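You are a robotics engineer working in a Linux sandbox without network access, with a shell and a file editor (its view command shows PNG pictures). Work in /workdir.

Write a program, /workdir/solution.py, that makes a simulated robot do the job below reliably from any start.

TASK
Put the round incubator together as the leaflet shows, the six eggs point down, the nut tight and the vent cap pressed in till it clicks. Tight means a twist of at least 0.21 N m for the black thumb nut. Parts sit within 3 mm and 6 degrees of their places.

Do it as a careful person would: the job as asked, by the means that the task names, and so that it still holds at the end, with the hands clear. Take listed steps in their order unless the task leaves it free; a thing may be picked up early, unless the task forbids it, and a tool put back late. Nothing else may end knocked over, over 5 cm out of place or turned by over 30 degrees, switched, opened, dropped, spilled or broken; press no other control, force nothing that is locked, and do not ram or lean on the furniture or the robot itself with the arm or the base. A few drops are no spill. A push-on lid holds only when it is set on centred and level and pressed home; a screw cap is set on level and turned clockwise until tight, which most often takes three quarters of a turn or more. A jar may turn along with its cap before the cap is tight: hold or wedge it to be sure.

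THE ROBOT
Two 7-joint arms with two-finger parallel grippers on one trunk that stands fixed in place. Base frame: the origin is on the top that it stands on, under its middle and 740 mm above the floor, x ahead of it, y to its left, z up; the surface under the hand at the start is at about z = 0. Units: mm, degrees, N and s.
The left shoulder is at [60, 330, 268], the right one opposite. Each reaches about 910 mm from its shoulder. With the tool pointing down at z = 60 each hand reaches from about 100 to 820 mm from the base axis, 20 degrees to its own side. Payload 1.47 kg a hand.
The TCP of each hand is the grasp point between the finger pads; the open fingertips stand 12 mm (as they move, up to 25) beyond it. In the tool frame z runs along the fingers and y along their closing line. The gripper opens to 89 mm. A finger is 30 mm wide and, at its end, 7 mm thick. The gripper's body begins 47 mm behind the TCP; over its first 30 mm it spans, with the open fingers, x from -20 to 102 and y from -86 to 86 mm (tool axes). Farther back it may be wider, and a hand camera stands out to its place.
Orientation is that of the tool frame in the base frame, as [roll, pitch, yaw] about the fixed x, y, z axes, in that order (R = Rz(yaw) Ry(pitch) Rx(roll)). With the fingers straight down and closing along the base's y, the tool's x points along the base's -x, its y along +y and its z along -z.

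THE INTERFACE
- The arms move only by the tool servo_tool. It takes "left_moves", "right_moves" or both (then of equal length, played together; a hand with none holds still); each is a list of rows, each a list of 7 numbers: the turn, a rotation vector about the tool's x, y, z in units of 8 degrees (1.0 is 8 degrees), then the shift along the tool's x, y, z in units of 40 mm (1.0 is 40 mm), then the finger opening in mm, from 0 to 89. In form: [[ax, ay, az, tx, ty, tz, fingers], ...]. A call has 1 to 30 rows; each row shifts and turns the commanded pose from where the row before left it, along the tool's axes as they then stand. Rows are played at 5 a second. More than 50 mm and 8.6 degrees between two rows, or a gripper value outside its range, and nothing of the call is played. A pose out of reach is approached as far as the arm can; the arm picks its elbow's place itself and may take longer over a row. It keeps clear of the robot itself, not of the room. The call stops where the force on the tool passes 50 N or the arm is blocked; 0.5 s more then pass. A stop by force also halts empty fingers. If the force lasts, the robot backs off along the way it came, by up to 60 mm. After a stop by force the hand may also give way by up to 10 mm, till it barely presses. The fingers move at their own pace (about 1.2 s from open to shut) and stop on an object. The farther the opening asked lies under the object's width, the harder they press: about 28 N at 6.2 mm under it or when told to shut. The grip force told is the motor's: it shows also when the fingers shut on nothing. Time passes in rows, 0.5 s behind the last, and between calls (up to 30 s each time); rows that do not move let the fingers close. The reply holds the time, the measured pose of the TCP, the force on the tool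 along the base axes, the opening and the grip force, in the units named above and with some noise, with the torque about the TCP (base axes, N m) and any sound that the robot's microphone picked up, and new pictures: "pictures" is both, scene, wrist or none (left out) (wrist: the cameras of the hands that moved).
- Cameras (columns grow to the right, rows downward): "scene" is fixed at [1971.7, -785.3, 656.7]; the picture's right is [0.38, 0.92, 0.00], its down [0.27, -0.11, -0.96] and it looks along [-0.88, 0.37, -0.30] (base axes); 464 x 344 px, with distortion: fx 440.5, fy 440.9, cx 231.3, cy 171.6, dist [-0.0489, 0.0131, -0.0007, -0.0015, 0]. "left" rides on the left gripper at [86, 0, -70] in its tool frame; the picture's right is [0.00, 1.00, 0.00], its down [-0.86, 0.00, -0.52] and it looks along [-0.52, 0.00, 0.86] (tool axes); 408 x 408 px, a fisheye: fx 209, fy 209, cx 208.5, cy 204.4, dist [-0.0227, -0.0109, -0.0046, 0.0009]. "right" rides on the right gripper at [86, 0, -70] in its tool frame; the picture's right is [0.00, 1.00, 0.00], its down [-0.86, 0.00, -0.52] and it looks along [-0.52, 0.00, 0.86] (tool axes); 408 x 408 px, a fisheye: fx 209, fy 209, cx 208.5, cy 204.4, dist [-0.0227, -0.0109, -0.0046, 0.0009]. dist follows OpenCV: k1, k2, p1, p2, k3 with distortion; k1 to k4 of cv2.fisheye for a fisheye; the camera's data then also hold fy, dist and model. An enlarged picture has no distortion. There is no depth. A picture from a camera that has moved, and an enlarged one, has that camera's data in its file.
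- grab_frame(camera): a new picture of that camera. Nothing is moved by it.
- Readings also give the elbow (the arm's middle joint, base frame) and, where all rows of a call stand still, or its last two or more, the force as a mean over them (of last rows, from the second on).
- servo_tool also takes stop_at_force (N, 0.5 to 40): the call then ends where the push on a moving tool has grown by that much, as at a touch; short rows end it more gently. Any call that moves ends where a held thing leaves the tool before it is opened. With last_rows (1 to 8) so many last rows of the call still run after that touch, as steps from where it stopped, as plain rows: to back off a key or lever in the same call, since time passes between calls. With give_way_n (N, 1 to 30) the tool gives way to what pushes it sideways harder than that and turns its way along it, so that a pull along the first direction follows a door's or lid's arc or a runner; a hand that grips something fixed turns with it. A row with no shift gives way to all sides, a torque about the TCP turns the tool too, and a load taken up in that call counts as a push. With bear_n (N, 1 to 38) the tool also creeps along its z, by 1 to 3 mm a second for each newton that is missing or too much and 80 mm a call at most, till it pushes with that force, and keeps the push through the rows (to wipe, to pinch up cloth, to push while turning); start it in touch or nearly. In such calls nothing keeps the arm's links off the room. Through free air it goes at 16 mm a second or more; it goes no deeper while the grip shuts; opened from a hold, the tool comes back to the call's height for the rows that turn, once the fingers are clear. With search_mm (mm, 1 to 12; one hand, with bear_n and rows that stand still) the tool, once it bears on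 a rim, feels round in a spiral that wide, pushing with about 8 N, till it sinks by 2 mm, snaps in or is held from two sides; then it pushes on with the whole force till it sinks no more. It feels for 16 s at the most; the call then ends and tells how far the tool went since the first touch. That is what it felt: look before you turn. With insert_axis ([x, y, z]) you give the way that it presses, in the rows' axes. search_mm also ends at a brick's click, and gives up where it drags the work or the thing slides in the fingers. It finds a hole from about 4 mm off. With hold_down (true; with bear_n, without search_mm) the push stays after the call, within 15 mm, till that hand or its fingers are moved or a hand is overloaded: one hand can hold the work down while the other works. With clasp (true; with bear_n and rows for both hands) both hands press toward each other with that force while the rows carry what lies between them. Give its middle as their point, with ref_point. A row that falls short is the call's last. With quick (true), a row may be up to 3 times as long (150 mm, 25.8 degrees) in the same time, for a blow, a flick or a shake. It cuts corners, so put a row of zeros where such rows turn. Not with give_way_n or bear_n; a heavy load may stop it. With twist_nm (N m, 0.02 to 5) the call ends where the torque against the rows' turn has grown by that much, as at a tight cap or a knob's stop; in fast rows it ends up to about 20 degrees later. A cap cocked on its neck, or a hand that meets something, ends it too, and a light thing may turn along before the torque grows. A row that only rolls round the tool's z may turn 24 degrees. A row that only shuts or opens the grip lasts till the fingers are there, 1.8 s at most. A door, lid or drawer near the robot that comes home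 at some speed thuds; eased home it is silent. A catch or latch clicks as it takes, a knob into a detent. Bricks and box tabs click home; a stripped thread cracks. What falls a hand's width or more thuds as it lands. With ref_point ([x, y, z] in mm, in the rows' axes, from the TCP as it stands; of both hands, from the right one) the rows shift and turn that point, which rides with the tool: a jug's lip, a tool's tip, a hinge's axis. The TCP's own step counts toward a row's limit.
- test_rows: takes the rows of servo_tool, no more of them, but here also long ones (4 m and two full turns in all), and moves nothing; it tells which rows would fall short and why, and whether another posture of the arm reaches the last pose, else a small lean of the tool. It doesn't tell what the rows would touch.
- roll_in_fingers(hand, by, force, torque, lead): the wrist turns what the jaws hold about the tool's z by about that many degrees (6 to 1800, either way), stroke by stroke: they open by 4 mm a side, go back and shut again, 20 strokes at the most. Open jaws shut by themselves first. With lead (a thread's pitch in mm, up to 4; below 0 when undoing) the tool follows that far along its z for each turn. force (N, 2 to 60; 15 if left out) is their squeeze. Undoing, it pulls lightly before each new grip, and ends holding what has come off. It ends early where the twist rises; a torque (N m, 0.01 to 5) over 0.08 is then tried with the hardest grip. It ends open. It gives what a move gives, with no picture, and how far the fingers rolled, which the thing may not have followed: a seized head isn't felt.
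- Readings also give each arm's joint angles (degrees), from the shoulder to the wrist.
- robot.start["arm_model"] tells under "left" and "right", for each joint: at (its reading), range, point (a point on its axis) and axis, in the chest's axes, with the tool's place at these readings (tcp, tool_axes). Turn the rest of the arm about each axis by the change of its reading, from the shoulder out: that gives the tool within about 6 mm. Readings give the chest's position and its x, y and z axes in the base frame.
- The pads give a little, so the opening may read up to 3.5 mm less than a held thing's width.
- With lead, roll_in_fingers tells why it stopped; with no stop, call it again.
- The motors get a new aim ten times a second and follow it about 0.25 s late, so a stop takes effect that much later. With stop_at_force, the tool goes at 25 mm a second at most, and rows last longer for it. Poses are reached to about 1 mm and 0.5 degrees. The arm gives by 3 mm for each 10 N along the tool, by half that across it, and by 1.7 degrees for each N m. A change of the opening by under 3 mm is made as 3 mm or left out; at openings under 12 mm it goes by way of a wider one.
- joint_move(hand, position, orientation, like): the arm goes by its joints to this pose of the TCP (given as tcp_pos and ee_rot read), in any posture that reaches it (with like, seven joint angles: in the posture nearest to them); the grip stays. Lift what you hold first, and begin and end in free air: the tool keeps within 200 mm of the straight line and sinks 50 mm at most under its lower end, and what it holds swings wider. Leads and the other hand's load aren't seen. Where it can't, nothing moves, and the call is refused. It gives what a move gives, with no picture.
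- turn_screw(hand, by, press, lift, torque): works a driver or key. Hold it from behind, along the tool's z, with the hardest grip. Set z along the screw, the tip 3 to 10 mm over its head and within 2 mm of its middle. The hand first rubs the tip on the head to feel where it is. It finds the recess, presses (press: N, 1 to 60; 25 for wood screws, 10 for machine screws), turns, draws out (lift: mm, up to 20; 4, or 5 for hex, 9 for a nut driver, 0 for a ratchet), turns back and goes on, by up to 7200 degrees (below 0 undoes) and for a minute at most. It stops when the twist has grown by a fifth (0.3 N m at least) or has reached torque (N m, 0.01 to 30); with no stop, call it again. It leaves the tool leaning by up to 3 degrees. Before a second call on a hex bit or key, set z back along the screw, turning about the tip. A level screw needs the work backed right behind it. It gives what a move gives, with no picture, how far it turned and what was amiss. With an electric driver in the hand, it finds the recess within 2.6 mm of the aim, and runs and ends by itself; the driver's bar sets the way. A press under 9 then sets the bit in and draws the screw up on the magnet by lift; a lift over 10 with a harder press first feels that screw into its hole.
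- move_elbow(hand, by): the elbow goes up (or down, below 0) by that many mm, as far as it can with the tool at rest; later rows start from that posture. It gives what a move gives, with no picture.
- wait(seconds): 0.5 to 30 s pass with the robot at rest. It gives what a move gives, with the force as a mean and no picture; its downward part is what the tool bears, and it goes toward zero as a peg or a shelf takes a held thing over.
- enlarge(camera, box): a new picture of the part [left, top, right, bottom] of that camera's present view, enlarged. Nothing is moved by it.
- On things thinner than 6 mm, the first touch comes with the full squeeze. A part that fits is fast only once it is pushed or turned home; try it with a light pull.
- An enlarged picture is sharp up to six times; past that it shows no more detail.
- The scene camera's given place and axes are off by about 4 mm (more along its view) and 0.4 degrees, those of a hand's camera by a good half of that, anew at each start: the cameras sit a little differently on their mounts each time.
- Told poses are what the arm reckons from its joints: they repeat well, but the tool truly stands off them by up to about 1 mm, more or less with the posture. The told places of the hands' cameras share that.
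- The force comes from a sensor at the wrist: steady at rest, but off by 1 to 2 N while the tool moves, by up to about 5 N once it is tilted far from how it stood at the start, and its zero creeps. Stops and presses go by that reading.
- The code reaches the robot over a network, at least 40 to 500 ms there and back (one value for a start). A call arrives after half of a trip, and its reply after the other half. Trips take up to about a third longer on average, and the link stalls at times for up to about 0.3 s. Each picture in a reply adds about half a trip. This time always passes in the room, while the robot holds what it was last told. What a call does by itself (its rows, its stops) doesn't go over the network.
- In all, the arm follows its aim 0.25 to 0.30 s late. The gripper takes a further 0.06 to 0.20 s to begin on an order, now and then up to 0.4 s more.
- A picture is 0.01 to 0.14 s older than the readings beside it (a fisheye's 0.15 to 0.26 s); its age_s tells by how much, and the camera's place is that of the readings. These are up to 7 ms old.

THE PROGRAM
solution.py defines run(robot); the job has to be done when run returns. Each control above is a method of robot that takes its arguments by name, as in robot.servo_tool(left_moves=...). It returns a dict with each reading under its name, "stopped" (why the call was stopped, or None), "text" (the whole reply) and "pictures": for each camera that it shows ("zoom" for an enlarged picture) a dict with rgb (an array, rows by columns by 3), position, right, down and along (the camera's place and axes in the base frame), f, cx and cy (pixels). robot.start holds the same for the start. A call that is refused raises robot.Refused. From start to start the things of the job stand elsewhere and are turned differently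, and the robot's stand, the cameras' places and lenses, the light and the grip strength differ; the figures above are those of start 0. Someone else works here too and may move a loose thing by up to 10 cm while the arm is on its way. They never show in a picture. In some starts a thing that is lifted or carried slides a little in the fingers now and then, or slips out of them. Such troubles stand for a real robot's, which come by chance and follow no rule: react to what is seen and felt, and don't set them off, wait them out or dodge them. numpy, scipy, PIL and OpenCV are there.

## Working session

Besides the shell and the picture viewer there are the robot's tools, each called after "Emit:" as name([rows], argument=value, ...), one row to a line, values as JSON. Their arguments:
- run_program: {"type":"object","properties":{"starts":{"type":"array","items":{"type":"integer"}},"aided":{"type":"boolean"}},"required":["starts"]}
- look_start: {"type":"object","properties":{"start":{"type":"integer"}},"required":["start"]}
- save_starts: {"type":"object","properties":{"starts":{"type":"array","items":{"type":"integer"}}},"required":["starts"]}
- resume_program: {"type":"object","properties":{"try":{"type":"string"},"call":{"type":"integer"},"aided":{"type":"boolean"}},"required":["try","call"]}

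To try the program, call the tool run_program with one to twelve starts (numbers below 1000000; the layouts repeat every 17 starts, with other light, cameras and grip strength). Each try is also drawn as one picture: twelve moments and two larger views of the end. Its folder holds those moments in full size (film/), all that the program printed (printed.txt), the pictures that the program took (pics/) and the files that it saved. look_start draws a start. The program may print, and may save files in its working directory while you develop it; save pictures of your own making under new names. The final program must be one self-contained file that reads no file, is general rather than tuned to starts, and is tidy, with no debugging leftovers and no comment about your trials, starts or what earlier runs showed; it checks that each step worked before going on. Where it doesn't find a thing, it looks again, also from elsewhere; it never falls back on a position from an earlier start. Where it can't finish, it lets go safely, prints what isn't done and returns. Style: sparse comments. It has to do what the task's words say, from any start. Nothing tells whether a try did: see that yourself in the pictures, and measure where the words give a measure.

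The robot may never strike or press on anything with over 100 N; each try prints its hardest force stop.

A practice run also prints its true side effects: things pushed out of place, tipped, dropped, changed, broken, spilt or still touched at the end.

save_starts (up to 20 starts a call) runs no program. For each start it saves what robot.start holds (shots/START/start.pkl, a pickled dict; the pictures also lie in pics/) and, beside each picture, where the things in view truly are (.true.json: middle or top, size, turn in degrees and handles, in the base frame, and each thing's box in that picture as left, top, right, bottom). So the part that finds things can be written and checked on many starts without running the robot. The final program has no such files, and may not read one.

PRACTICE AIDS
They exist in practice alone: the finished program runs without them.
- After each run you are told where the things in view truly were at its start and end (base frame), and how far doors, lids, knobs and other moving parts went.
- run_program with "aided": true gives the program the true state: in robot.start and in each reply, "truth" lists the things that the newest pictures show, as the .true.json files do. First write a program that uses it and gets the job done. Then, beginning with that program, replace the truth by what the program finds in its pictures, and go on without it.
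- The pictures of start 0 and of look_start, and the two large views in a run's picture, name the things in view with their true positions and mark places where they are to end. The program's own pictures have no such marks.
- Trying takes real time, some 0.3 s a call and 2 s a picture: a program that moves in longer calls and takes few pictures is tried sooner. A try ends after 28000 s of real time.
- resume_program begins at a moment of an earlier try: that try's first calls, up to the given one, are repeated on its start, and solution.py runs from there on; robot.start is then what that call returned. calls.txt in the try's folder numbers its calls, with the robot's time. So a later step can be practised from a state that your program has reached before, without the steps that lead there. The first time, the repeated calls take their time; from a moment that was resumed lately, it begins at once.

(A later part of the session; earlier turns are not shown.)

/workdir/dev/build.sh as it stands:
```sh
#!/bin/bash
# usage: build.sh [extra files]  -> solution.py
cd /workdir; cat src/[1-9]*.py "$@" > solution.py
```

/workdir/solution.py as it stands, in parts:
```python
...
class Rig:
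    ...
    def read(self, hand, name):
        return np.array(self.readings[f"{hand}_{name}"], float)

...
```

```bash
cd /workdir && cat src/60_rig.py src/70_planning.py
```

```text
# ---------------------------------------------------------------- the controls

class Rig:
    """The robot's controls in terms of poses and pictures."""

    def __init__(self, robot):
        self.robot, self.readings = robot, robot.start
        self.arms = {hand: Arm(robot.start["arm_model"][hand], robot.start) for hand in HANDS}
        self.eyes = {camera: Eye() for camera in (*HANDS, "scene")}
        self.lenses = {hand: Lens(robot.start["pictures"][hand], self.eyes[hand], self.tool(hand)) for hand in HANDS}
        self.opening = dict.fromkeys(HANDS, 89.0)

    def call(self, control, **arguments):
        try:
            reply = getattr(self.robot, control)(**arguments)
        except self.robot.Refused as refusal:
            raise Trouble(f"{control} was refused: {refusal}") from refusal
        self.readings = {**self.readings, **reply}
        return reply

    def read(self, hand, name):
        return np.array(self.readings[f"{hand}_{name}"], float)

    def tool(self, hand):
        rotation = Rotation.from_euler("xyz", self.read(hand, "ee_rot"), degrees=True)
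        return pose(rotation.as_matrix(), self.read(hand, "tcp_pos"))

    def joints(self, hand):
        return self.read(hand, "joint angles")

    def width(self, hand):
        return float(self.read(hand, "gripper_width"))

    def gripping(self, hand):
        return self.read(hand, "grip_force") > 4 and self.width(hand) > 15

    def rows(self, hand, path):
        steps = [inverse(a) @ b for a, b in zip([self.tool(hand), *path], path)]
        return [[*(rotation_vector(step) / 8).tolist(), *(step[:3, 3] / 40).tolist(), float(self.opening[hand])]
                for step in steps]

    def move(self, hand, *waypoints, stride=45.0, twirl=8.0, **options):
        """Goes straight from waypoint to waypoint; gives the last reply."""
        rows = self.rows(hand, spaced([self.tool(hand), *waypoints], stride, twirl))
        rows.append([0.0] * 6 + rows[-1][6:])
        for first in range(0, len(rows), 30):
            reply = self.call("servo_tool", **{f"{hand}_moves": rows[first:first + 30]}, **options)
            if reply["stopped"] or "out of reach" in reply["text"]:
                break
        return reply

    def go(self, hand, *waypoints, within=3.0, **options):
        """Moves through free air, and makes sure that the tool has arrived."""
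        end = waypoints[-1]
        for _ in range(3):
            stopped = self.move(hand, *waypoints, **options)["stopped"]
            miss = norm(self.tool(hand)[:3, 3] - end[:3, 3]) + norm(rotation_vector(inverse(end) @ self.tool(hand)))
            if stopped or miss > 25:
                raise Trouble(f"the {hand} hand did not get through: {stopped or 'out of reach'}")
            if miss < within:
                return
            waypoints = [end]
        if miss > within + 3:
            raise Trouble(f"the {hand} hand falls short")

    def creep(self, hand, step, twist=0.0):
        """Shifts the commanded pose a little along the base axes and turns it about the tool's z; gives the reply."""
        row = [0.0, 0.0, twist / 24, *(self.tool(hand)[:3, :3].T @ step / 120).tolist(), float(self.opening[hand])]
        return self.call("servo_tool", **{f"{hand}_moves": [row] * 3})

    def can_follow(self, hand, path):
        path = path[::-1][::len(path) // 30 + 1][::-1]
        return f"{hand} hand would fall short" not in self.call("test_rows", **{f"{hand}_moves": self.rows(hand, path)})

    def swing(self, hand, target, like):
        """Goes by the joints, high over the table."""
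        orientation = Rotation.from_matrix(target[:3, :3]).as_euler("xyz", degrees=True)
        reply = self.call("joint_move", hand=hand, position=target[:3, 3].tolist(), orientation=orientation.tolist(),
                          like=like.tolist())
        if reply["stopped"]:
            raise Trouble(f"the {hand} arm was stopped: {reply['stopped']}")

    def grip(self, hand, opening):
        self.opening[hand] = opening
        self.call("servo_tool", **{f"{hand}_moves": [[0.0] * 6 + [float(opening)]]})
        return self.width(hand)

    def body(self, hand):
        """Balls that fill an arm and its gripper."""
        return np.vstack([self.arms[hand].link_balls(self.joints(hand)),
                          placed(gripper_balls(self.width(hand)), self.tool(hand))])

    def frame(self, hand):
        """A hand camera's whole view, without the robot."""
        picture = Picture(self.call("grab_frame", camera=hand)["pictures"][hand], self.eyes[hand], self.tool(hand))
        picture.hide_solids(MAST)
        for side, arm in self.arms.items():
            picture.hide_gripper(self.tool(side), self.width(side))
            picture.hide_balls(arm.link_balls(self.joints(side))[7 * (side == hand):])
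            picture.hide_solids(arm.column)
        picture.learn_cast()
        return picture

    def zoom(self, hand, centre, radius):
        """An enlarged view of a ball of space, without the fingers."""
        lens = self.lenses[hand]
        centre = apply(lens.tool @ inverse(self.tool(hand)), centre)
        size = np.array(lens.data["rgb"].shape[1::-1])
        half = np.clip(lens.data["f"] * np.arctan(radius * lens.scale(centre) / lens.data["f"]), 34, 125)
        middle = np.clip(lens.project(centre), half, size - half)
        box = np.r_[middle - half, middle + half].round().astype(int).tolist()
        data = self.call("enlarge", camera=hand, box=box)["pictures"]["zoom"]
        picture = Picture(data, self.eyes[hand], self.tool(hand))
        picture.hide_gripper(self.tool(hand), self.width(hand))
        return picture


# ---------------------------------------------------------------- planning

HIGH = 400          # at this height the hands are clear of everything on the table
BACK_OFF = 75       # from here a hand looks at what it is about to grip
CELL = 15           # the spacing of the places through which ways are sought


@dataclass
class Plan:
    """How one hand takes a thing to a goal."""
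    thing: Thing
    hand: str
    grasp: np.ndarray       # the tool in the thing's frame
    entry: tuple            # the pose that the hand comes down from, and the arm's posture there
    path: list
    goal: np.ndarray        # the thing's pose at the end
    final: bool


def grips(thing):
    """Tool poses that grip a thing across its axis."""
    kind, frame, leans = thing.kind, thing.pose, (0, 12, 24, 36, 45, 53, 60, -12, -24, -36, -42)
    if thing.stance == "upside down":
        frame = frame @ shift(*2 * kind.middle) @ turn(x=180)
    stances, headings = [pose(frame[:3, :3])], range(30, 360, 60) if kind.turns else range(0, 360, 15)
    if thing.stance == "lying":
        stances = [turn(*spin * frame[:3, 2]) for spin in (0, -15, 15, -30, 30)]
        headings, leans = bearing(frame[:, 2]) + np.array([0, 180]), range(-42, 61, 6)
    tools = []
    for axes, heading, lean in product(stances, headings, leans):
        sine, cosine = np.sin(np.radians(lean)), np.cos(np.radians(lean))
        pad = np.array([-8 * sine, 0, fingertip(kind.width) - 6 - 4 * abs(sine)])
        height = np.interp(abs(lean), (0, 55), kind.tips) + (6 + 4 * abs(sine)) * cosine + (15 - 8 * abs(sine)) * abs(sine)
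        if thing.stance == "lying" and thing.name != "egg":
            height = kind.outline[-1][1] - 4.5
        tools.append(shift(*apply(frame, (0, 0, height))) @ axes @ pointing_down(heading, lean) @ shift(*-pad))
    return np.array(tools)


def lean_of(tools):
    return np.degrees(np.arccos(np.clip(-tools[..., 2, 2], -1, 1)))


def strain(arm, tools):
    """How awkward tool poses are for an arm."""
    wrists = apply(tools, [(0, 0, -247)])[:, 0] - arm.shoulder
    stretch = norm(wrists)
    roll = np.abs(wrapped(bearing(wrists.T) - bearing(-tools[:, :3, 1].T) + 90))
    awkward = (np.maximum(stretch - 640, 0) / 3 + np.maximum(275 - stretch, 0) / 3 + stretch / 100 + roll / 40
               + np.maximum(roll - 130, 0) / 3)
    return np.where((stretch > 728) | (stretch < 248) | (roll > 162), np.inf, awkward)


def crowding(obstacles, opening, tools, way_out):
    """How tight it is around open fingers at the tool poses and on their way out."""
    balls = gripper_balls(opening)
    tight = np.where(obstacles.tool_room(balls, tools) < 0.5, np.inf, 0.0)
    if np.isfinite(tight).any():
        free = np.isfinite(tight)
        room = np.min([obstacles.tool_room(balls, way_out(tools[free], d)) for d in (9, 25, 50, BACK_OFF)], 0)
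        tight[free] = np.where(room < 1.5, np.inf, 90 / np.clip(room, 1, 9) - 10)
    return tight


def passable(arm, obstacles, joints, path):
    """The arm's posture at the end of a path along which its links stay clear, or None."""
    postures = arm.follow(joints, path)
    return postures[-1] if postures and obstacles.arm_room(arm, postures) > 6 else None


def way_up(arm, obstacles, joints, start, opening):
    """A straight way from start to a pose high over the table: that pose and the posture there, or None."""
    inward = np.r_[arm.shoulder[:2] - start[:2, 3], 0] / norm(arm.shoulder[:2] - start[:2, 3])
    aside, balls = np.cross(inward, (0, 0, 1)), gripper_balls(opening)
    least = min(8, obstacles.tool_room(balls, start) - 1)
    for pull, swerve in sorted(product((0, 70, 140, 220, -80), (0, -90, 90, -180, 180)), key=norm):
        top = shift(*(pull * inward + swerve * aside + (0, 0, HIGH - start[2, 3]))) @ start
        path = spaced([start, top], 30)
        if strain(arm, top[None])[0] < 35 and obstacles.tool_room(balls, path).min() > least:
            posture = passable(arm, obstacles, joints, path)
            if posture is not None:
                return top, posture
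    return None


def poses_between(arm, start, end):
    """The tool at table height at start, at end and at places around them, turned more like the nearer one."""
    ends = np.array([start[:3, 3], end[:3, 3]]) * (1, 1, 0)
    places = plane(ends.min(0) - 225, ends.max(0) + 225, CELL, 0).reshape(-1, 3)
    places = places[norm(places[:, None] - ends).sum(1) < norm(ends[1] - ends[0]) + 400]
    distances = norm(places[:, None] - ends) + 0.01
    places, shares = np.vstack([ends, places]), np.r_[0, 1, distances[:, 0] / distances.sum(1)]
    rolls = [wrapped(heading_of(tool) - bearing(tool[:3, 3] - arm.shoulder)) for tool in (start, end)]
    leans = Slerp((0, 1), Rotation.from_matrix([(turn(z=-heading_of(tool)) @ tool)[:3, :3] for tool in (start, end)]))
    headings = bearing((places - arm.shoulder).T) + np.interp(shares, (0, 1), rolls)
    tools = np.tile(np.eye(4), (len(places), 1, 1))
    tools[:, :3, :3] = (Rotation.from_rotvec(np.outer(headings, (0, 0, 1)), degrees=True) * leans(shares)).as_matrix()
    tools[:, :3, 3] = places
    return tools


def clear_heights(obstacles, balls, tools, margin):
    """How far each tool pose has to be lifted to be clear of the table, and how much more for the things on it."""
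    spheres = placed(balls, tools)
    least = margin + 0.1 - (spheres[..., 2] - spheres[..., 3]).min(1)
    more = 256.0 * (obstacles.tool_room(balls, upward(tools, least)) < margin)
    blocked = np.flatnonzero(more)
    for step in (128, 64, 32, 16, 8, 4, 2) if len(blocked) else ():
        more[blocked] -= step * (obstacles.tool_room(balls, upward(tools, least + more - step)[blocked]) > margin)
    return least - 0.35 * margin, more


def cheapest_route(places, tolls):
    """The indices of neighbouring places that lead from the first to the second, or None."""
    a, b = KDTree(places[:, :2]).query_pairs(1.5 * CELL, output_type="ndarray").T
    steps = places[a] - places[b]
    costs = (norm(steps[:, :2]) + 0.1) * (tolls[a] + tolls[b]) + np.abs(steps[:, 2])
    _, onward = dijkstra(coo_matrix((costs, (a, b)), (len(places),) * 2), False, 1, return_predecessors=True)
    route = [0]
    while route[-1] >= 0 and route[-1] != 1:
        route.append(onward[route[-1]])
    return route if route[-1] == 1 else None


def way_across(arm, obstacles, joints, start, end, hand_balls, load_balls, hover):
    """A path that carries something to a pose over end, around things rather than over them; or None."""
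    balls, tools = np.vstack([hand_balls, load_balls]), poses_between(arm, start, end)
    least, more = clear_heights(obstacles, balls, tools, 13)
    heights = least + more
    heights[1] = max(heights[1], end[2, 3] + hover)
    awkward = np.where(more < 256, 1 + strain(arm, upward(tools, heights)) / 30, np.inf)
    for caution in (0.07, 0.003):
        route = cheapest_route(upward(tools, heights)[:, :3, 3], awkward + caution * more)
        if not route:
            break
        path = list(upward(tools[route], maximum_filter1d(heights[route], 3)))
        if (obstacles.tool_room(balls, spaced(path, 15)).min() > 4
                and obstacles.tool_room(hand_balls, spaced([start, path[0]], 15) + spaced([end, path[-1]], 15)).min() > 1
                and passable(arm, obstacles, joints, spaced([start, *path[:-1:2], path[-1], end], 45, 15)) is not None):
            return path
    return None


def skimming(obstacles, balls, waypoints):
    """A path over the waypoints that is no higher than it has to be between the first and the last."""
    tools = np.array([waypoints[0], *spaced([upward(tool, waypoints[0][2, 3] - tool[2, 3]) for tool in waypoints], 10)])
    heights = np.maximum(np.add(*clear_heights(obstacles, balls, tools, 7)), 0)
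    heights[-1] = max(heights[-1], waypoints[-1][2, 3] - waypoints[0][2, 3])
    along = np.r_[0, np.cumsum(norm(np.diff(tools[:, :2, 3], axis=0)))]
    return upward(tools, (heights - 1.3 * np.abs(along - along[:, None])).max(1))


def way_over_rim(arm, obstacles, joints, base, egg, start, end):
    """The path into the base on which an egg is least likely to fall far, or None.

    It is best taken in between two cups: from the top of a cup it would tumble out over the rim.
    """
    held = inverse(start) @ egg.pose
    balls = np.vstack([gripper_balls(egg.kind.width), carried_balls(egg, inverse(held), 0)])
    over = pose(end[:3, :3], -end[:3, :3] @ apply(held, egg.kind.middle))
    gates = [[shift(*place) @ over for place in apply(base, polar((135, 85), angle))] for angle in range(0, 360, 60)]
    ways = []
    for gate in [*gates, []]:
        path = skimming(obstacles, balls, [start, *gate, end])
        x, y, z = apply(inverse(base) @ path @ held, [egg.kind.middle])[:, 0].T
        fall = z - egg.kind.middle[2] - np.where(np.hypot(x, y) < (97 if gate else 83), 40, 0)
        ways.append((ramp(fall, 40, 55).sum() + len(path) / 15, list(path)))
    for _, path in sorted(ways, key=lambda way: way[0]):
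        if passable(arm, obstacles, joints, path[::2]) is not None:
            return path
    return None


def way_in(arm, obstacles, tool, opening):
    """How the arm gets down to a grip: its posture there and its entry; or None."""
    for swivel in (0, -25, 25, -50, 50):
        joints = arm.posture(tool, swivel)
        hover = backward(tool, BACK_OFF)
        posture = None if joints is None else passable(arm, obstacles, joints, [tool, *spaced([tool, hover], 40)])
        entry = None if posture is None else way_up(arm, obstacles, posture, hover, opening)
        if entry:
            return joints, entry
    return None


def handy_goals(arm, obstacles, thing, tool, goals, extras):
    """The few best goals for a thing that is held with the tool at this pose."""
    ends = goals @ inverse(thing.pose) @ tool
    costs = extras + strain(arm, ends) + np.abs(wrapped(bearing(ends[:, :3, 1].T) - bearing(tool[:, 1]))) / 60
    costs[(lean_of(ends) > 70) | (np.abs(ends[:, 2, 1] - tool[2, 1]) > 0.2 + abs(tool[2, 1]))] = np.inf
    order = [i for i in np.argsort(costs)[:160] if np.isfinite(costs[i])]
    costs = costs[order] + crowding(obstacles, thing.kind.release, ends[order], upward) if order else []
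    return [goals[order[i]] for i in np.argsort(costs)[:4] if np.isfinite(costs[i])]


def way_to(arm, obstacles, thing, tool, joints, goals):
    """The path to the first of the goals to which a held thing can be carried, and that goal; or None."""
    grasp = inverse(thing.pose) @ tool
    for goal in goals:
        there = arm.solve(goal @ grasp, joints, steps=40)
        if there is None or obstacles.arm_room(arm, [there]) < 6:
            continue
        path = way_across(arm, obstacles, joints, tool, goal @ grasp, gripper_balls(thing.kind.width),
                          carried_balls(thing, grasp, thing.kind.sag), thing.kind.lead + 20)
        if path:
            return path, goal
    return None


def plan_move(bench, thing, goals, extras, most_lean, final):
    """The handiest way to take a thing to one of the goals, each of which has an extra cost; or None."""
    kind, tools, choices = thing.kind, grips(thing), []
    upright = lean_of(inverse(thing.pose) @ tools)
    for hand, arm in bench.rig.arms.items():
        costs = strain(arm, tools) + lean_of(tools) / 3 + (tools[:, 2, 0] < -0.1) * lean_of(tools) / 6
        costs += min(strain(arm, goals @ pointing_down(0)[None] @ shift(z=-30)))
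        costs += max(0, 340 - norm(thing.middle[:2] - arm.shoulder[:2] * (1, -1))) / 6 + max(
            0, 160 - thing.middle[0]) / 6 * (thing.middle[1] * arm.shoulder[1] < 0)
        costs[upright > most_lean] = np.inf
        for bad_hand, bad in thing.refused:
            likeness = norm((tools - bad)[:, :3, :3].reshape(-1, 9))
            costs += np.where(likeness < 0.1, np.inf, np.interp(likeness, (0.2, 1), (40, 6))) if bad_hand == hand else 0
        usable = np.flatnonzero(np.isfinite(costs))
        if len(usable):
            costs[usable] += crowding(bench.obstacles(hand), kind.opening, tools[usable], backward) + final * upright[usable] / 3
        choices += [(costs[i], hand, i) for i in usable if np.isfinite(costs[i])]

    for _, hand, index in sorted(choices)[:70]:
        arm, obstacles, tool = bench.rig.arms[hand], bench.obstacles(hand, thing), tools[index]
        handy = handy_goals(arm, obstacles, thing, tool, goals, extras)
        approach = handy and way_in(arm, obstacles, tool, kind.opening)
        way = approach and way_to(arm, obstacles, thing, tool, approach[0], handy)
        if way:
            return Plan(thing, hand, inverse(thing.pose) @ tool, approach[1], *way, final)
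    return None


def stand_grips(stand):
    """Tool poses that grip the top edge of the leaflet's board."""
    edge = stand.pose @ shift(0, *STAND[1]) @ turn(x=bearing(STAND[1] - STAND[0]) - 90)
    return np.array([edge @ shift(x) @ pointing_down(heading, lean)
                     for x, heading, lean in product(range(-120, 121, 15), (0, 180), range(0, 46, 9))])


def plan_stand_move(bench, goals):
    """The handiest way to lift the leaflet's stand to one of the first goals, held near its middle; or None."""
    stand, tools, choices = bench.stand, stand_grips(bench.stand), []
    grasps = inverse(stand.pose) @ tools
    for (hand, arm), (rank, goal) in product(bench.rig.arms.items(), enumerate(goals[:25])):
        costs = (np.maximum(strain(arm, upward(tools, 15)), strain(arm, upward(goal @ grasps, 15))) / 4
                 + np.abs(grasps[:, 0, 3]) / 5 + rank / 3)
        choices += [(costs[i], hand, i, rank) for i in np.flatnonzero(np.isfinite(costs))]
    for _, hand, index, rank in sorted(choices)[:300]:
        arm, obstacles, tool, end = bench.rig.arms[hand], bench.obstacles(hand), tools[index], goals[rank] @ grasps[index]
        path = upward(np.array([tool, goals[rank] @ inverse(levelled(stand.pose)) @ tool, end]), 18)
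        approach = obstacles.tool_room(gripper_balls(STAND_OPENING), tool) > 2 and way_in(arm, obstacles, tool, STAND_OPENING)
        if approach and arm.follow(approach[0], spaced([tool, *path, end], 20)):
            return Plan(stand, hand, grasps[index], approach[1], list(path), goals[rank], False)
    return None
```

```bash
cd /workdir && cat src/80_bench.py src/30_world.py
```

```text
# ---------------------------------------------------------------- what is known of the table

def outlook(arm, inward, radius, lean):
    """A pose high over the table, at a bearing towards the other arm and a distance from the shoulder."""
    heading = -inward * np.sign(arm.shoulder[1])
    return shift(*(polar(radius, heading, HIGH) + arm.shoulder * (1, 1, 0))) @ pointing_down(heading, lean)


PARKED = (-10, 310, 0)
BERTH = 55          # how far the robot keeps its arms from each other
ASKEW = 3.5         # a part that seems to lean more than this may be out of tolerance
AIMS = ("mount", "stand up", "tip over", "set down")


class Bench:
    """The things on the table, and the plans for moving them."""

    def __init__(self, rig):
        self.rig = rig
        self.things, self.stand, self.table = [], None, None
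        self.mistakes = []          # things as they were thought to lie where they were then not found

    def named(self, name):
        return [thing for thing in self.things if thing.name == name]

    def mounted(self, *names):
        return [thing for name in names for thing in self.named(name) if thing.seat is not None]

    @property
    def base(self):
        return self.named("base")[0]

    def obstacles(self, hand, without=None):
        """What a hand has to avoid while the other one is parked."""
        other = self.rig.arms[HANDS[hand == "left"]]
        parked = outlook(other, *PARKED)
        body = np.vstack([other.link_balls(other.posture(parked)), placed(gripper_balls(89), parked)[-5:]])
        fixed = np.vstack([MAST, other.column + (0, 0, 0, 25, 0, 0, 0), balls_as_solids(body + (0, 0, 0, BERTH))])
        things = [thing for thing in self.things if thing is not without]
        return Obstacles(things, self.stand and self.stand.pose, fixed, self.rig.arms[hand].column)

    def blockers(self, thing, without=None):
        """The opaque solids around a thing."""
        solids = np.vstack([MAST[:8]] + [solids_of(other)[-1 if other.name == "dome" else 0:]
                                         for other in self.things if other not in (thing, without)])
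        return solids[norm(solids[:, :2] - thing.pose[:2, 3]) < solids[:, 3] + thing.kind.radius + 80]

    def free_seats(self, thing):
        others = [shift(*other.middle) for other in self.named(thing.name) if other is not thing]
        return [seat for seat in SEATS[thing.name] if all(gap(self.base.pose @ seat, other) > 35 for other in others)]

    def free_places(self, thing):
        """Places on the bare table from where a hand can take the thing to the base, each with a cost."""
        radius = thing.kind.extent
        places = self.table.grid[::4, ::4][self.table.inside[::4, ::4] > max(radius + 35, 90)]
        handy = np.zeros(len(places), bool)
        for arm in self.rig.arms.values():
            if norm((self.base.pose[:3, 3] - arm.shoulder)[:2]) < 600:
                handy |= np.abs(norm((places - arm.shoulder)[:, :2]) - 450) < 190
        places = places[handy & (places[:, 0] > 180)]
        obstacles = self.obstacles("left", thing)
        room = obstacles.room(np.c_[places + (0, 0, 20), np.full(len(places), radius)], table=False)
        costs = (norm(places - thing.pose[:3, 3]) + norm(places - self.base.pose[:3, 3]) / 2) / 25 + 700 / np.clip(room, 1, 70)
        costs -= (thing.stance != "upright") * np.minimum(room, 130) / 8
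        chosen = []
        for i in np.argsort(costs):
            if room[i] > 14 and len(chosen) < 14 and all(norm(places[i] - place) > 50 for _, place in chosen):
                chosen.append((costs[i], places[i]))
        return chosen

    def goals(self, thing, aim):
        """The poses in which a thing is mounted, stood up, tipped over or set down turned by a quarter, and their costs."""
        if aim == "mount":
            angles = range(0, 360, 360 // (thing.kind.turns or 24))
            goals = [(self.base.pose @ seat @ turn(z=angle), gap(self.base.pose @ seat, thing.pose) / 60)
                     for seat in self.free_seats(thing) for angle in angles]
        else:
            ways = {"stand up": [np.eye(4)],
                    "tip over": [turn(y=90) @ turn(z=spin) for spin in range(0, 360, 15)] * (thing.stance == "upside down"),
                    "set down": [thing.pose] * (thing.stance != "upright")}[aim]
            stances = [(turn(z=angle) @ thing.kind.resting(way), (aim == "set down") * abs(wrapped(angle - 90)) / 20)
                       for way in ways for angle in range(0, 360, 15)]
            goals = [(shift(*place) @ stance, cost + extra) for cost, place in self.free_places(thing)
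                     for stance, extra in stances]
        return [np.array(column) for column in zip(*goals)]

    def plan(self, things):
        """A plan that mounts one of the things, or else sets it down so that it is easier to take; or None."""
        stages = ("mount", 25), ("stand up", 61), ("mount", 61), ("tip over", 145), ("set down", 180)
        for (aim, lean), thing in product(stages, sorted(things, key=lambda thing: gap(thing.pose, self.base.pose))):
            goals = self.goals(thing, aim)
            plan = goals and plan_move(self, thing, *goals, lean, aim == "mount")
            if plan:
                return plan
        return None

    def plan_onward(self, hand, thing, aims):
        """A plan for what the hand already holds."""
        arm, obstacles, tool = self.rig.arms[hand], self.obstacles(hand, thing), self.rig.tool(hand)
        for aim in aims:
            goals = self.goals(thing, aim)
            handy = goals and handy_goals(arm, obstacles, thing, tool, *goals)
            way = handy and way_to(arm, obstacles, thing, tool, self.rig.joints(hand), handy)
            if way:
                return Plan(thing, hand, inverse(thing.pose) @ tool, (), *way, aim == "mount")
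        raise Trouble(f"no way onward with the {thing.name} was found")

    def stand_places(self, home=None):
        """Clear places for the leaflet's stand, the best first: close to home, or else well aside."""
        start, aside = self.stand.pose, home is None
        faces = stand_points(30)[0]
        foot = apply(start, faces[faces[:, 2] < 3])
        hollows = foot[foot[:, 2] > 22] * (1, 1, 0)       # a part may be hidden here
        solids = np.vstack([solids_of(thing) for thing in self.things] + [MAST[:1]]
                           + [arm.column for arm in self.rig.arms.values()])

        def room(stand):
            return stand_distances(stand, solids[:, :3] * (1, 1, 0)) - solids[:, 3]

        home, places = levelled(start if aside else home), []
        for goal in around(home, 240, 20, range(-45, 46, 15)) if aside else around(home, 30, 10):
            depth, free = self.table.depth(apply(goal, faces)).min(), room(goal).min()
            if free > 12 and (depth > -35 or not aside) and all(
                    (room(between(start, goal, share)) > np.minimum(room(start) - 25, 0)).all() for share in (0.25, 0.5, 0.75)):
                comfort = 3 * min(free, 90) + 2 * min(depth, 0) + np.minimum(stand_distances(goal, hollows), 90).sum() / 4
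                places.append((gap(goal, home) + norm(rotation_vector(inverse(home) @ goal)) - aside * comfort, goal))
        return [goal for _, goal in sorted(places, key=lambda place: place[0])]

    def on_base(self, thing):
        return norm(thing.middle[:2] - self.base.pose[:2, 3]) < 92 + thing.kind.extent

    def examine(self, thing, pictures):
        """Finds out how a loose thing rests, and where exactly; gives the share of its edges that are met."""
        if self.on_base(thing):
            return fit(thing, pictures, tumbling(thing, 1.5, 3), (4, 3, 2, 1.5, 1, 0.7))
        wells = [apply(holder.pose, (*well, 0)) for holder in self.named("holder") for well in WELLS]
        if thing.name == "egg" and any(norm(well[:2] - thing.middle[:2]) < 16 for well in wells):
            return match_in_well(thing, pictures)
        return match_on_table(thing, pictures)

    def book(self, thing):
        """Notes a thing as mounted if it sits in one of its seats."""
        for seat in self.free_seats(thing):
            if norm(apply(self.base.pose @ seat, thing.kind.middle) - thing.middle) < 4 and tilt_of(thing.pose) < ASKEW:
                thing.seat, thing.pose = seat, self.base.pose @ seat

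    def follow(self, reference):
        """Moves the base and all that is mounted on it along with one of these parts."""
        base = reference.pose @ inverse(reference.seat)
        for thing in self.mounted(*KINDS):
            thing.pose = upward(base, -base[2, 3]) @ thing.seat

    def sightings(self, name, views, others, count, rotation=np.eye(3), **region):
        """The likeliest things of a kind that the views show beside the others."""
        found = []
        for score, place in spots(name, views, self.table, others, count=count + 2, **region):
            if score > 0.35:
                thing = Thing(name, pose(rotation, place))
                score += match(thing, views, turned=True)
                score -= 0.15 * sum(old.name == name and gap(old.pose, thing.pose) < 12 for old in self.mistakes)
                found.append((score, thing))
        return [thing for score, thing in sorted(found, key=lambda pair: -pair[0])[:count] if score > 0.8]

    def take_stock(self, pictures):
        """Finds the stand and all that is not mounted yet in views of the whole table."""
        self.table = Table(pictures)
        self.stand = find_stand(pictures, self.table, self.stand)
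        views = [picture.without(self.stand) for picture in pictures]
        self.things = [thing for thing in self.things if thing.seat is not None]
        for name, count in COUNTS.items():
            if missing := count - len(self.named(name)):
                self.things += self.sightings(name, views, self.things, missing)
            if name == "dome":
                self.things += filter(None, [find_holder(views, self.table, self.things)])

    def refine(self, pictures):
        """Measures everything in the same views again, now that the cameras are known better."""
        if self.stand:
            fit_stand(self.stand, pictures)
        views = [picture.without(self.stand) for picture in pictures]
        for thing in self.things:
            if thing.name == "egg":
                self.examine(thing, views)
            elif thing.name not in ("base", "holder"):
                match(thing, views)

    def find_base(self, pictures):
        """Looks for the base around its last place, by its uppermost large part; gives whether it was found."""
        top = self.mounted("base", "carousel", "dome")[-1]
        views = [picture.without(self.stand) for picture in pictures]
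        for seen in self.sightings(top.name, views, [], 1, top.pose[:3, :3], centre=top.pose[:3, 3], reach=190):
            top.pose = seen.pose
            self.follow(top)
            return True
        return False

    def find_on_table(self, thing, picture):
        """Looks for a thing around its last place; gives whether it was found."""
        views, others = [picture.without(self.stand)], [other for other in self.things if other is not thing]
        for seen in self.sightings(thing.name, views, others, 1, centre=thing.middle * (1, 1, 0), reach=190):
            if not self.on_base(seen) and self.examine(seen, views) > 0.45:
                thing.pose, thing.refused = seen.pose, thing.refused * int(gap(thing.pose, seen.pose) < 5)
                return True
        return False

    def find_on_base(self, thing, pictures):
        """Looks for a thing that may have fallen onto the base; gives whether it was found."""
        wide = [picture for picture in pictures if picture.wide]
        others = [other for other in self.named(thing.name) if other is not thing]
        score, place = max((spots(thing.name, wide, self.table, others, (*self.base.pose[:2, 3], level), 150, 1)[0]
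                            for level in range(0, 140, 6)), key=lambda spot: spot[0])
        seen = Thing(thing.name, shift(*place))
        for picture in pictures:
            picture.blockers = self.blockers(seen, thing)
        starts = [seen.pose] + [start for seat in self.free_seats(thing) if gap(start := self.base.pose @ seat, seen.pose) < 12]
        if score < 0.35 or best_of(seen, starts, lambda trial: match_any_way(trial, pictures)) < 0.45:
            return False
        thing.pose = seen.pose
        self.book(thing)
        return True

# ---------------------------------------------------------------- the room

def solid_distances(solids, points):
    """Distance of each point from each upright ring with rounded edges."""
    x, y, inner, outer, bottom, top, rounding = solids.T.astype(np.float32)
    points = points.astype(np.float32)[..., None]
    radial = np.hypot(points[..., 0, :] - x, points[..., 1, :] - y)
    across = np.maximum(radial - outer + rounding, np.where(inner > 0, inner - radial, -np.inf))
    along = np.maximum(points[..., 2, :] - top, bottom - points[..., 2, :]) + rounding
    return np.hypot(np.maximum(across, 0), np.maximum(along, 0)) + np.minimum(np.maximum(across, along), 0) - rounding


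def stand_distances(stand, points):
    """Distance of each point from the leaflet's board, its foot and the struts between them."""
    local = apply(inverse(stand), points)
    front, top, rear = STAND
    corners = [(front, top), (front, rear), (front + 0.65 * (top - front), rear)]
    distances = []
    for (a, b), half_width in zip(corners, (STAND_HALF_WIDTH, STAND_HALF_WIDTH, 130)):
        share = np.clip((local[..., 1:] - a) @ (b - a) / norm(b - a) ** 2, 0, 1)
        across = norm(local[..., 1:] - a - share[..., None] * (b - a))
        distances.append(np.hypot(across, np.maximum(np.abs(local[..., 0]) - half_width, 0)))
    return np.min(distances, 0) - 2


def solids_of(thing):
    solids = np.array(thing.kind.solids, float)
    centres = apply(thing.pose, np.c_[solids[:, :2], solids[:, 4:6].mean(1)])
    half = (solids[:, 5] - solids[:, 4]) / 2
    if tilt_of(thing.pose) > 20:
        half = solids[:, 3] = np.maximum(half, solids[:, 3])
    return np.c_[centres[:, :2], solids[:, 2:4], centres[:, 2] - half, centres[:, 2] + half, solids[:, 6]]


def balls_as_solids(balls):
    x, y, z, radius = balls.T
    return np.c_[x, y, 0 * x, radius, z - radius, z + radius, radius]


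def placed(balls, tool):
    """Balls in the tool frame, carried to one pose or to several."""
    centres = apply(np.asarray(tool), balls[:, :3])
    return np.concatenate([centres, np.broadcast_to(balls[:, 3:], centres.shape[:-1] + (1,))], -1)


class Obstacles:
    """What one hand has to keep clear of."""

    def __init__(self, things, stand, fixed, own):
        self.things = np.vstack([solids_of(t) for t in things] + [np.empty((0, 7))])
        self.stand, self.fixed, self.own = stand, fixed, own

    def room(self, balls, own=True, table=True):
        """The free space around each ball."""
        points = balls[..., :3]
        low, high = points.reshape(-1, 3).min(0) - 140, points.reshape(-1, 3).max(0) + 140
        solids = np.vstack([self.things, self.fixed] + [self.own] * own)
        near = (np.abs(solids[:, :2] - (low + high)[:2] / 2) < (high - low)[:2] / 2 + solids[:, 3:4]).all(1)
        solids = solids[near & (solids[:, 5] > low[2])]
        room = np.minimum(points[..., 0] + 190, 200)
        if table:
            room = np.minimum(room, points[..., 2])
        if len(solids):
            room = np.minimum(room, solid_distances(solids, points).min(-1))
        if self.stand is not None:
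            room = np.minimum(room, stand_distances(self.stand, points) - 4)
        return room - balls[..., 3]

    def tool_room(self, balls, tools):
        """The free space around the balls of a tool at each of its poses."""
        return self.room(placed(balls, tools)).min(-1)

    def arm_room(self, arm, postures):
        balls = np.array([arm.link_balls(joints) for joints in postures])
        return min(self.room(balls, own=False).min(), self.room(balls[:, :4]).min())
```

```bash
cd /workdir && dev/build.sh dev/dbg.py && python -c "import ast;ast.parse(open('solution.py').read())" && cat src/10_geometry.py src/20_shapes.py
```

```text
"""Puts the round incubator together: pots, carousel, thumb nut, eggs, dome and vent cap.

Poses are 4 x 4 matrices in the base frame; lengths are in mm and angles in degrees.
"""
from contextlib import contextmanager, suppress
from copy import copy
from dataclasses import dataclass, field
from itertools import product

import cv2
import numpy as np
from scipy.ndimage import maximum_filter1d
from scipy.sparse import coo_matrix
from scipy.sparse.csgraph import dijkstra
from scipy.spatial import KDTree
from scipy.spatial.transform import Rotation, Slerp

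HANDS = ("left", "right")


class Trouble(Exception):
    """A step did not work out."""


class Missing(Trouble):
    """A hand did not find a thing in its place."""

    def __init__(self, hand, thing):
        super().__init__(f"the {thing.name} is not where it was expected")
        self.hand, self.thing = hand, thing


# ---------------------------------------------------------------- geometry

def pose(rotation=np.eye(3), position=(0, 0, 0)):
    matrix = np.eye(4)
    matrix[:3, :3], matrix[:3, 3] = rotation, position
    return matrix


def shift(x=0.0, y=0.0, z=0.0):
    return pose(position=(x, y, z))


def turn(x=0.0, y=0.0, z=0.0):
    return pose(cv2.Rodrigues(np.radians([x, y, z]))[0])


def upward(poses, distance):
    return poses + np.multiply.outer(distance, shift(z=1) - np.eye(4))


def backward(poses, distance):
    return poses @ shift(z=-distance)


def levelled(matrix):
    return shift(*matrix[:2, 3]) @ turn(z=bearing(matrix[:, 0]))


def inverse(matrix):
    return pose(matrix[:3, :3].T, -matrix[:3, :3].T @ matrix[:3, 3])


def apply(matrix, points):
    return np.asarray(points, float) @ np.swapaxes(matrix[..., :3, :3], -1, -2) + (
        matrix[:3, 3] if matrix.ndim == 2 else matrix[:, None, :3, 3])


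def rotation_vector(matrix):
    return Rotation.from_matrix(matrix[:3, :3]).as_rotvec(degrees=True)


def nudged(matrix, change):
    """The pose shifted by change[:3] and turned about its own origin by change[3:], along the base axes."""
    return pose(turn(*change[3:6])[:3, :3] @ matrix[:3, :3], matrix[:3, 3] + change[:3])


def between(start, end, share):
    change = np.r_[end[:3, 3] - start[:3, 3], rotation_vector(end @ inverse(start))]
    return nudged(start, share * change)


def spaced(waypoints, stride, twirl=8.0):
    """The poses after the first along straight lines through the waypoints, at most so many mm and degrees apart."""
    path = []
    for start, end in zip(waypoints, waypoints[1:]):
        count = int(max(norm(end[:3, 3] - start[:3, 3]) / stride, norm(rotation_vector(inverse(start) @ end)) / twirl)) + 1
        path += [between(start, end, (i + 1) / count) for i in range(count)]
    return path


def heading_of(tool):
    return bearing(-tool[:3, 1]) - 90


def pointing_down(heading, lean=0.0):
    """Tool orientation with the camera's side towards heading, leaning so that this side rises."""
    return turn(z=heading) @ turn(x=180) @ turn(y=lean)


def polar(radius, angle, z=0.0):
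    radius, angle, z = np.broadcast_arrays(radius, np.radians(angle), z)
    return np.stack([radius * np.cos(angle), radius * np.sin(angle), z], -1).astype(float)


def bearing(vector):
    return np.degrees(np.arctan2(vector[1], vector[0]))


def wrapped(angle, period=360):
    return (angle + period / 2) % period - period / 2


def tilt_of(matrix):
    return np.degrees(np.arccos(np.clip(matrix[2, 2], -1, 1)))


def norm(vector):
    return np.linalg.norm(vector, axis=-1)


def differ(a, b, distance, angle):
    return norm(a[:3, 3] - b[:3, 3]) > distance or norm(rotation_vector(inverse(a) @ b)) > angle


def gap(a, b):
    """Horizontal distance between two poses."""
    return norm(a[:2, 3] - b[:2, 3])


# ---------------------------------------------------------------- the parts

@dataclass
class Kind:
    colour: str
    outline: list                   # (radius, height) of the coloured body of revolution
    rims: list                      # (radius, height, x, y) of sharp circles that are seen from above
    solids: list                    # (x, y, inner radius, outer radius, bottom, top, rounding)
    width: float = 0                # where it is gripped
    opening: float = 0
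    squeeze: float = 6
    tips: tuple = (0, 0)            # height of the fingertips on it in an upright and in a leaning grasp
    lead: float = 8                 # how far over its seat it meets its guide
    sag: float = 14                 # room that is left under it in case it slides in the fingers
    turns: int = 0                  # how many of its turns look alike; 0 for all
    lies: tuple = ()                # the tilts at which it can lie on its side

    @property
    def middle(self):
        heights = [z for _, z in self.outline] or [0]
        return np.array([0, 0, (min(heights) + max(heights)) / 2])

    @property
    def radius(self):
        return max((r for r, _ in self.outline), default=0)

    @property
    def extent(self):
        return max(solid[3] for solid in self.solids)

    @property
    def release(self):
        return (self.width + self.opening) / 2

    def resting(self, turned, x=0.0, y=0.0):
        """The pose in which it rests on the table, turned as given and with its middle over a place."""
        height = self.radius if 45 < tilt_of(turned) < 135 else self.middle[2]
        return pose(turned[:3, :3], (x, y, height)) @ shift(*-self.middle)


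RINGS = [polar(52, a)[:2] for a in (0, 120, 240)]
CUPS = [polar(58, a)[:2] for a in range(0, 360, 60)]
WELLS = list(product((-66, 0, 66), (-33, 33)))
EGG = [(20.94 * np.sin(t) * (1 + 0.13 * np.cos(t)), max(0, 26.3 + 28.7 * np.cos(t))) for t in np.linspace(0.05, 2.83, 19)]

KINDS = {
    "base": Kind("teal", [(100.3, 0), (100.3, 56)],
                 [(95.85, 54.4, 0, 0), (18.8, 41.2, 0, 0)] + [(26.15, 21.5, *c) for c in RINGS],
                 [(0, 0, 0, 100, 0, 14, 0), (0, 0, 89, 100, 0, 48, 0), (0, 0, 95, 100, 0, 56, 0),
                  (0, 0, 0, 19, 0, 42, 0), (0, 0, 0, 7, 0, 70, 0), (0, 0, 0, 3, 70, 92, 0)]
                 + [(*c, 22, 26, 0, 21.5, 0) for c in RINGS] + [(102, y, 0, 16, 0, 46, 0) for y in (-24, 0, 24)],
                 turns=3),
    "pot": Kind("blue", [(19.4, 0), (21.08, 1.2), (21.08, 25)], [(21.08, 25, 0, 0), (18, 25, 0, 0)],
                [(0, 0, 0, 21, 0, 25, 0)], width=42, opening=60, tips=(11, 4), lies=(90,)),
    "carousel": Kind("orange", [(85.1, 0), (85.1, 4)],
                     [(15.2, 34, 0, 0)] + [(r, 26, *c) for c in CUPS for r in (21.1, 25.8)],
                     [(0, 0, 0, 85, 0, 4, 0), (0, 0, 0, 15, 0, 34, 0)]
                     + [(*c, 20, 25.7, 20, 26, 0) for c in CUPS] + [(*c, 0, 20, 0, 20, 0) for c in CUPS],
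                     width=30, opening=37.5, squeeze=7, tips=(18, 18), lead=28, turns=6),
    "nut": Kind("black", [(10.7, 0), (15.3, 7.55), (15.3, 16.5), (13.6, 18)], [(3.3, 18, 0, 0)],
                [(0, 0, 0, 15.6, 0, 18, 0)], width=30.4, opening=48, tips=(5, 3), lead=10, lies=(90,)),
    "egg": Kind("egg", EGG, [], [(0, 0, 0, 21, 9, 55, 21), (0, 0, 0, 14, 0, 28, 14)],
                width=41.5, opening=60, tips=(24, 17.2), lead=12, sag=6, lies=(84, 99)),
    "dome": Kind("teal", [(24.1, 75), (24.1, 95)], [(24.1, 95, 0, 0), (17.05, 95, 0, 0), (15.55, 93.5, 0, 0)],
                 [(0, 0, 0, 94.5, 0, 48, 0), (0, 0, 0, 94.5, 5, 75, 35), (0, 0, 15.4, 24, 72, 95, 0)],
                 width=48, opening=66, squeeze=8, tips=(77.5, 77)),
    "cap": Kind("red", [(15, 0), (20.05, 10), (20.05, 24), (18, 26)], [(20.05, 24, 0, 0)],
                [(0, 0, 0, 15, 0, 10, 0), (0, 0, 0, 20, 10, 26, 0)], width=40, opening=58, tips=(12.5, 6), lies=(90,)),
    "holder": Kind("pale", [], [(r, 26, *c) for c in WELLS for r in (21.1, 25.8)],
                   [(*c, 19, 26, 0, 26, 0) for c in WELLS]),
}
SEATS = {
    "pot": [shift(*c, 13.5) for c in RINGS],
    "carousel": [shift(z=42) @ turn(z=30)],
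    "nut": [shift(z=82)],
    "egg": [shift(*polar(58, angle, 46)) for angle in range(30, 360, 60)],
    "dome": [shift(z=48)],
    "cap": [shift(z=135)],
}
GUIDES = {"pot": "base", "carousel": "base", "nut": "carousel", "egg": "carousel", "dome": "carousel", "cap": "dome"}
COUNTS = {"base": 1, "carousel": 1, "dome": 1, "pot": 3, "cap": 1, "nut": 1, "egg": 6}

# The leaflet's stand, seen from the side as (y, z): the front edge, the board's top and the foot's rear edge.
STAND = np.array([(-96.5, 1.5), (53, 265), (96.5, 1.5)])
STAND_HALF_WIDTH = 210
STAND_OPENING = 56


@dataclass(eq=False)
class Thing:
    name: str
    pose: np.ndarray
    seat: np.ndarray = None                         # its pose in the base's frame, once it is mounted
    refused: list = field(default_factory=list)     # tool poses that did not work where it lies now

    @property
    def kind(self):
        return KINDS[self.name]

    @property
    def middle(self):
        return apply(self.pose, self.kind.middle)

    @property
    def stance(self):
        tilt = tilt_of(self.pose)
        return "upright" if tilt < 30 else "lying" if tilt < 150 else "upside down"


# ---------------------------------------------------------------- the robot

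def fingertip(opening):
    """How far the fingertips stand beyond the TCP."""
    return np.sqrt(55 ** 2 - (35.5 - (89 - opening) / 2) ** 2) - 30


def gripper_balls(opening):
    """Balls (x, y, z, radius) that fill the gripper, in the tool frame."""
    tip, half = fingertip(opening), opening / 2
    side = [(x, half + 3.5, tip - z, 3.5) for x in (-12, -4, 4, 12) for z in (3.5, 11, 20, 33)]
    side += [(x, half + 8, tip - z, 5) for x in (-4, 4) for z in (16, 27)]
    side += [(0, half + 13, tip - 44, 14), (0, half + 26, tip - 61, 15), (0, half / 2 + 32, tip / 2 - 76, 16),
             (4, 26, -72, 26), (3, 24, -98, 32), (0, 14, -124, 38)]
    side += [(x, y, -53, 8) for x in (-13, 22) for y in (14, 42)] + [(-50, 12, z, 7) for z in (-76, -103)]
    middle = [(0, 0, -75, 28), (-40, 0, -90, 17), (0, 0, -150, 44), (88, 0, -72, 22), (58, 0, -100, 12)]
    return np.array(side + [(x, -y, z, r) for x, y, z, r in side] + middle, float)


def carried_balls(thing, grasp, sag):
    """Balls that fill a thing that hangs by sag under its place, in the frame of the tool that holds it at grasp."""
    balls = []
    for x, y, _, outer, bottom, top, rounding in thing.kind.solids:
        radius = max(rounding, min(outer, top - bottom, 12) / 2)
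        ring = polar(outer - radius, np.arange(0, 360, max(12, 500 / outer) if outer > radius else 360))
        balls += [(*(p + (x, y, bottom + radius)), radius) for p in ring]
    balls = np.array(balls)
    return np.c_[apply(inverse(thing.pose @ grasp) @ upward(thing.pose, -sag), balls[:, :3]), balls[:, 3]]


MAST = np.array([(0, 0, 0, 48, 0, 46, 0)] + [(x, 0, 0, 32, 40, 112, 0) for x in (15, -30, -75)]
                + [(x, y, 0, 20, 85, 120, 0) for x in (30, 58) for y in (-14, 14)]
                + [(-15 - 0.27 * (z - 100), 0, 0, 24, z - 24, z + 24, 24) for z in range(125, 800, 35)], float)


class Arm:
    """Kinematics of one arm."""

    def __init__(self, model, start):
        chest = pose(np.array(start["chest axes"]).T, start["chest position"])
        self.rest = np.array(model["at"], float)
        self.limits = np.array(model["range"], float)
        self.points = apply(chest, model["point"])
        self.axes = np.array(model["axis"]) @ chest[:3, :3].T
        self.axes /= norm(self.axes)[:, None]
        self.tool = chest @ pose(Rotation.from_matrix(np.array(model["tool_axes"]).T).as_matrix(), model["tcp"])
        self.shoulder = self.points[0]
        self.column = np.array([(*self.shoulder[:2], 0, 64, 0, 14, 0), (*self.shoulder[:2], 0, 50, 0, 200, 0),
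                                (*self.shoulder[:2], 0, 75, 190, 340, 50)])

    def forward(self, joints):
        """The joints' points and axes, and the tool's pose."""
        rotation, offset = np.eye(3), np.zeros(3)
        points, axes = np.empty((7, 3)), np.empty((7, 3))
        for i, angle in enumerate(np.radians(joints - self.rest)):
            points[i], axes[i] = rotation @ self.points[i] + offset, rotation @ self.axes[i]
            rotation = rotation @ cv2.Rodrigues(self.axes[i] * angle)[0]
            offset = points[i] - rotation @ self.points[i]
        return points, axes, pose(rotation, offset) @ self.tool

    def solve(self, target, joints, free=1.0, steps=12):
        """The nearest joint angles that reach the pose, or None."""
        for _ in range(steps):
            points, axes, tool = self.forward(joints)
            twist = cv2.Rodrigues(target[:3, :3] @ tool[:3, :3].T)[0].ravel()
            error = np.r_[target[:3, 3] - tool[:3, 3], 300 * twist]
            if norm(error) < 0.5:
                inside = (joints > self.limits[:, 0] + 8) & (joints < self.limits[:, 1] - 8)
                return joints if inside.all() and 26 < joints[3] < 171 else None
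            jacobian = np.vstack([np.cross(axes, tool[:3, 3] - points).T, 300 * axes.T]) * free
            change = np.degrees(jacobian.T @ np.linalg.solve(jacobian @ jacobian.T + 25 * np.eye(6), error))
            joints = joints + change * min(1, 20 / np.abs(change).max())
        return None

    def posture(self, target, swivel=0.0):
        """Joint angles for the pose with the elbow up, swung aside by swivel."""
        wrist = apply(target, (0, 0, -247)) - self.shoulder
        if norm(wrist) > 730:
            return None
        heading, sense = bearing(wrist), np.sign(self.axes[0, 2])
        roll = wrapped(heading - heading_of(target))
        guess = np.array([heading * sense - swivel, 20, swivel, 90, 0, 65, roll * sense])
        return self.solve(target, guess, np.array([1, 1, 0, 1, 1, 1, 1]), 30)

    def follow(self, joints, path):
        """The joint angles along a finely spaced path, or None."""
        passed = []
        for target in path:
            joints = self.solve(target, joints)
            if joints is None:
                return None
            passed.append(joints)
        return passed

    def link_balls(self, joints):
        """Balls that fill the links, from the wrist back to the shoulder."""
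        points, axes, _ = self.forward(joints)
        shoulder, elbow, wrist, flange = points[[0, 3, 4, 6]]
        up = axes[4] * np.sign(axes[4] @ (elbow - wrist))
        back = axes[6] * np.sign(axes[6] @ (wrist - flange))
        balls = [(*(flange + back * d), 46) for d in (35, 85)] + [(*wrist, 60)]
        balls += [(*(wrist + up * d - axes[5] * 55), 44) for d in (0, 60)]
        balls += [(*(wrist + up * d), 50) for d in (60, 120, 180, 240)] + [(*elbow, 85), (*(elbow - axes[3] * 70), 62)]
        balls += [(*(points[2] + (shoulder - points[2]) * s), 65) for s in (0.1, 0.35, 0.6, 0.85)]
        balls += [(*(shoulder + (points[2] - shoulder) * s + axes[1] * aside), 62) for s, aside in ((0.35, 60), (0, 75))]
        return np.array(balls)
```

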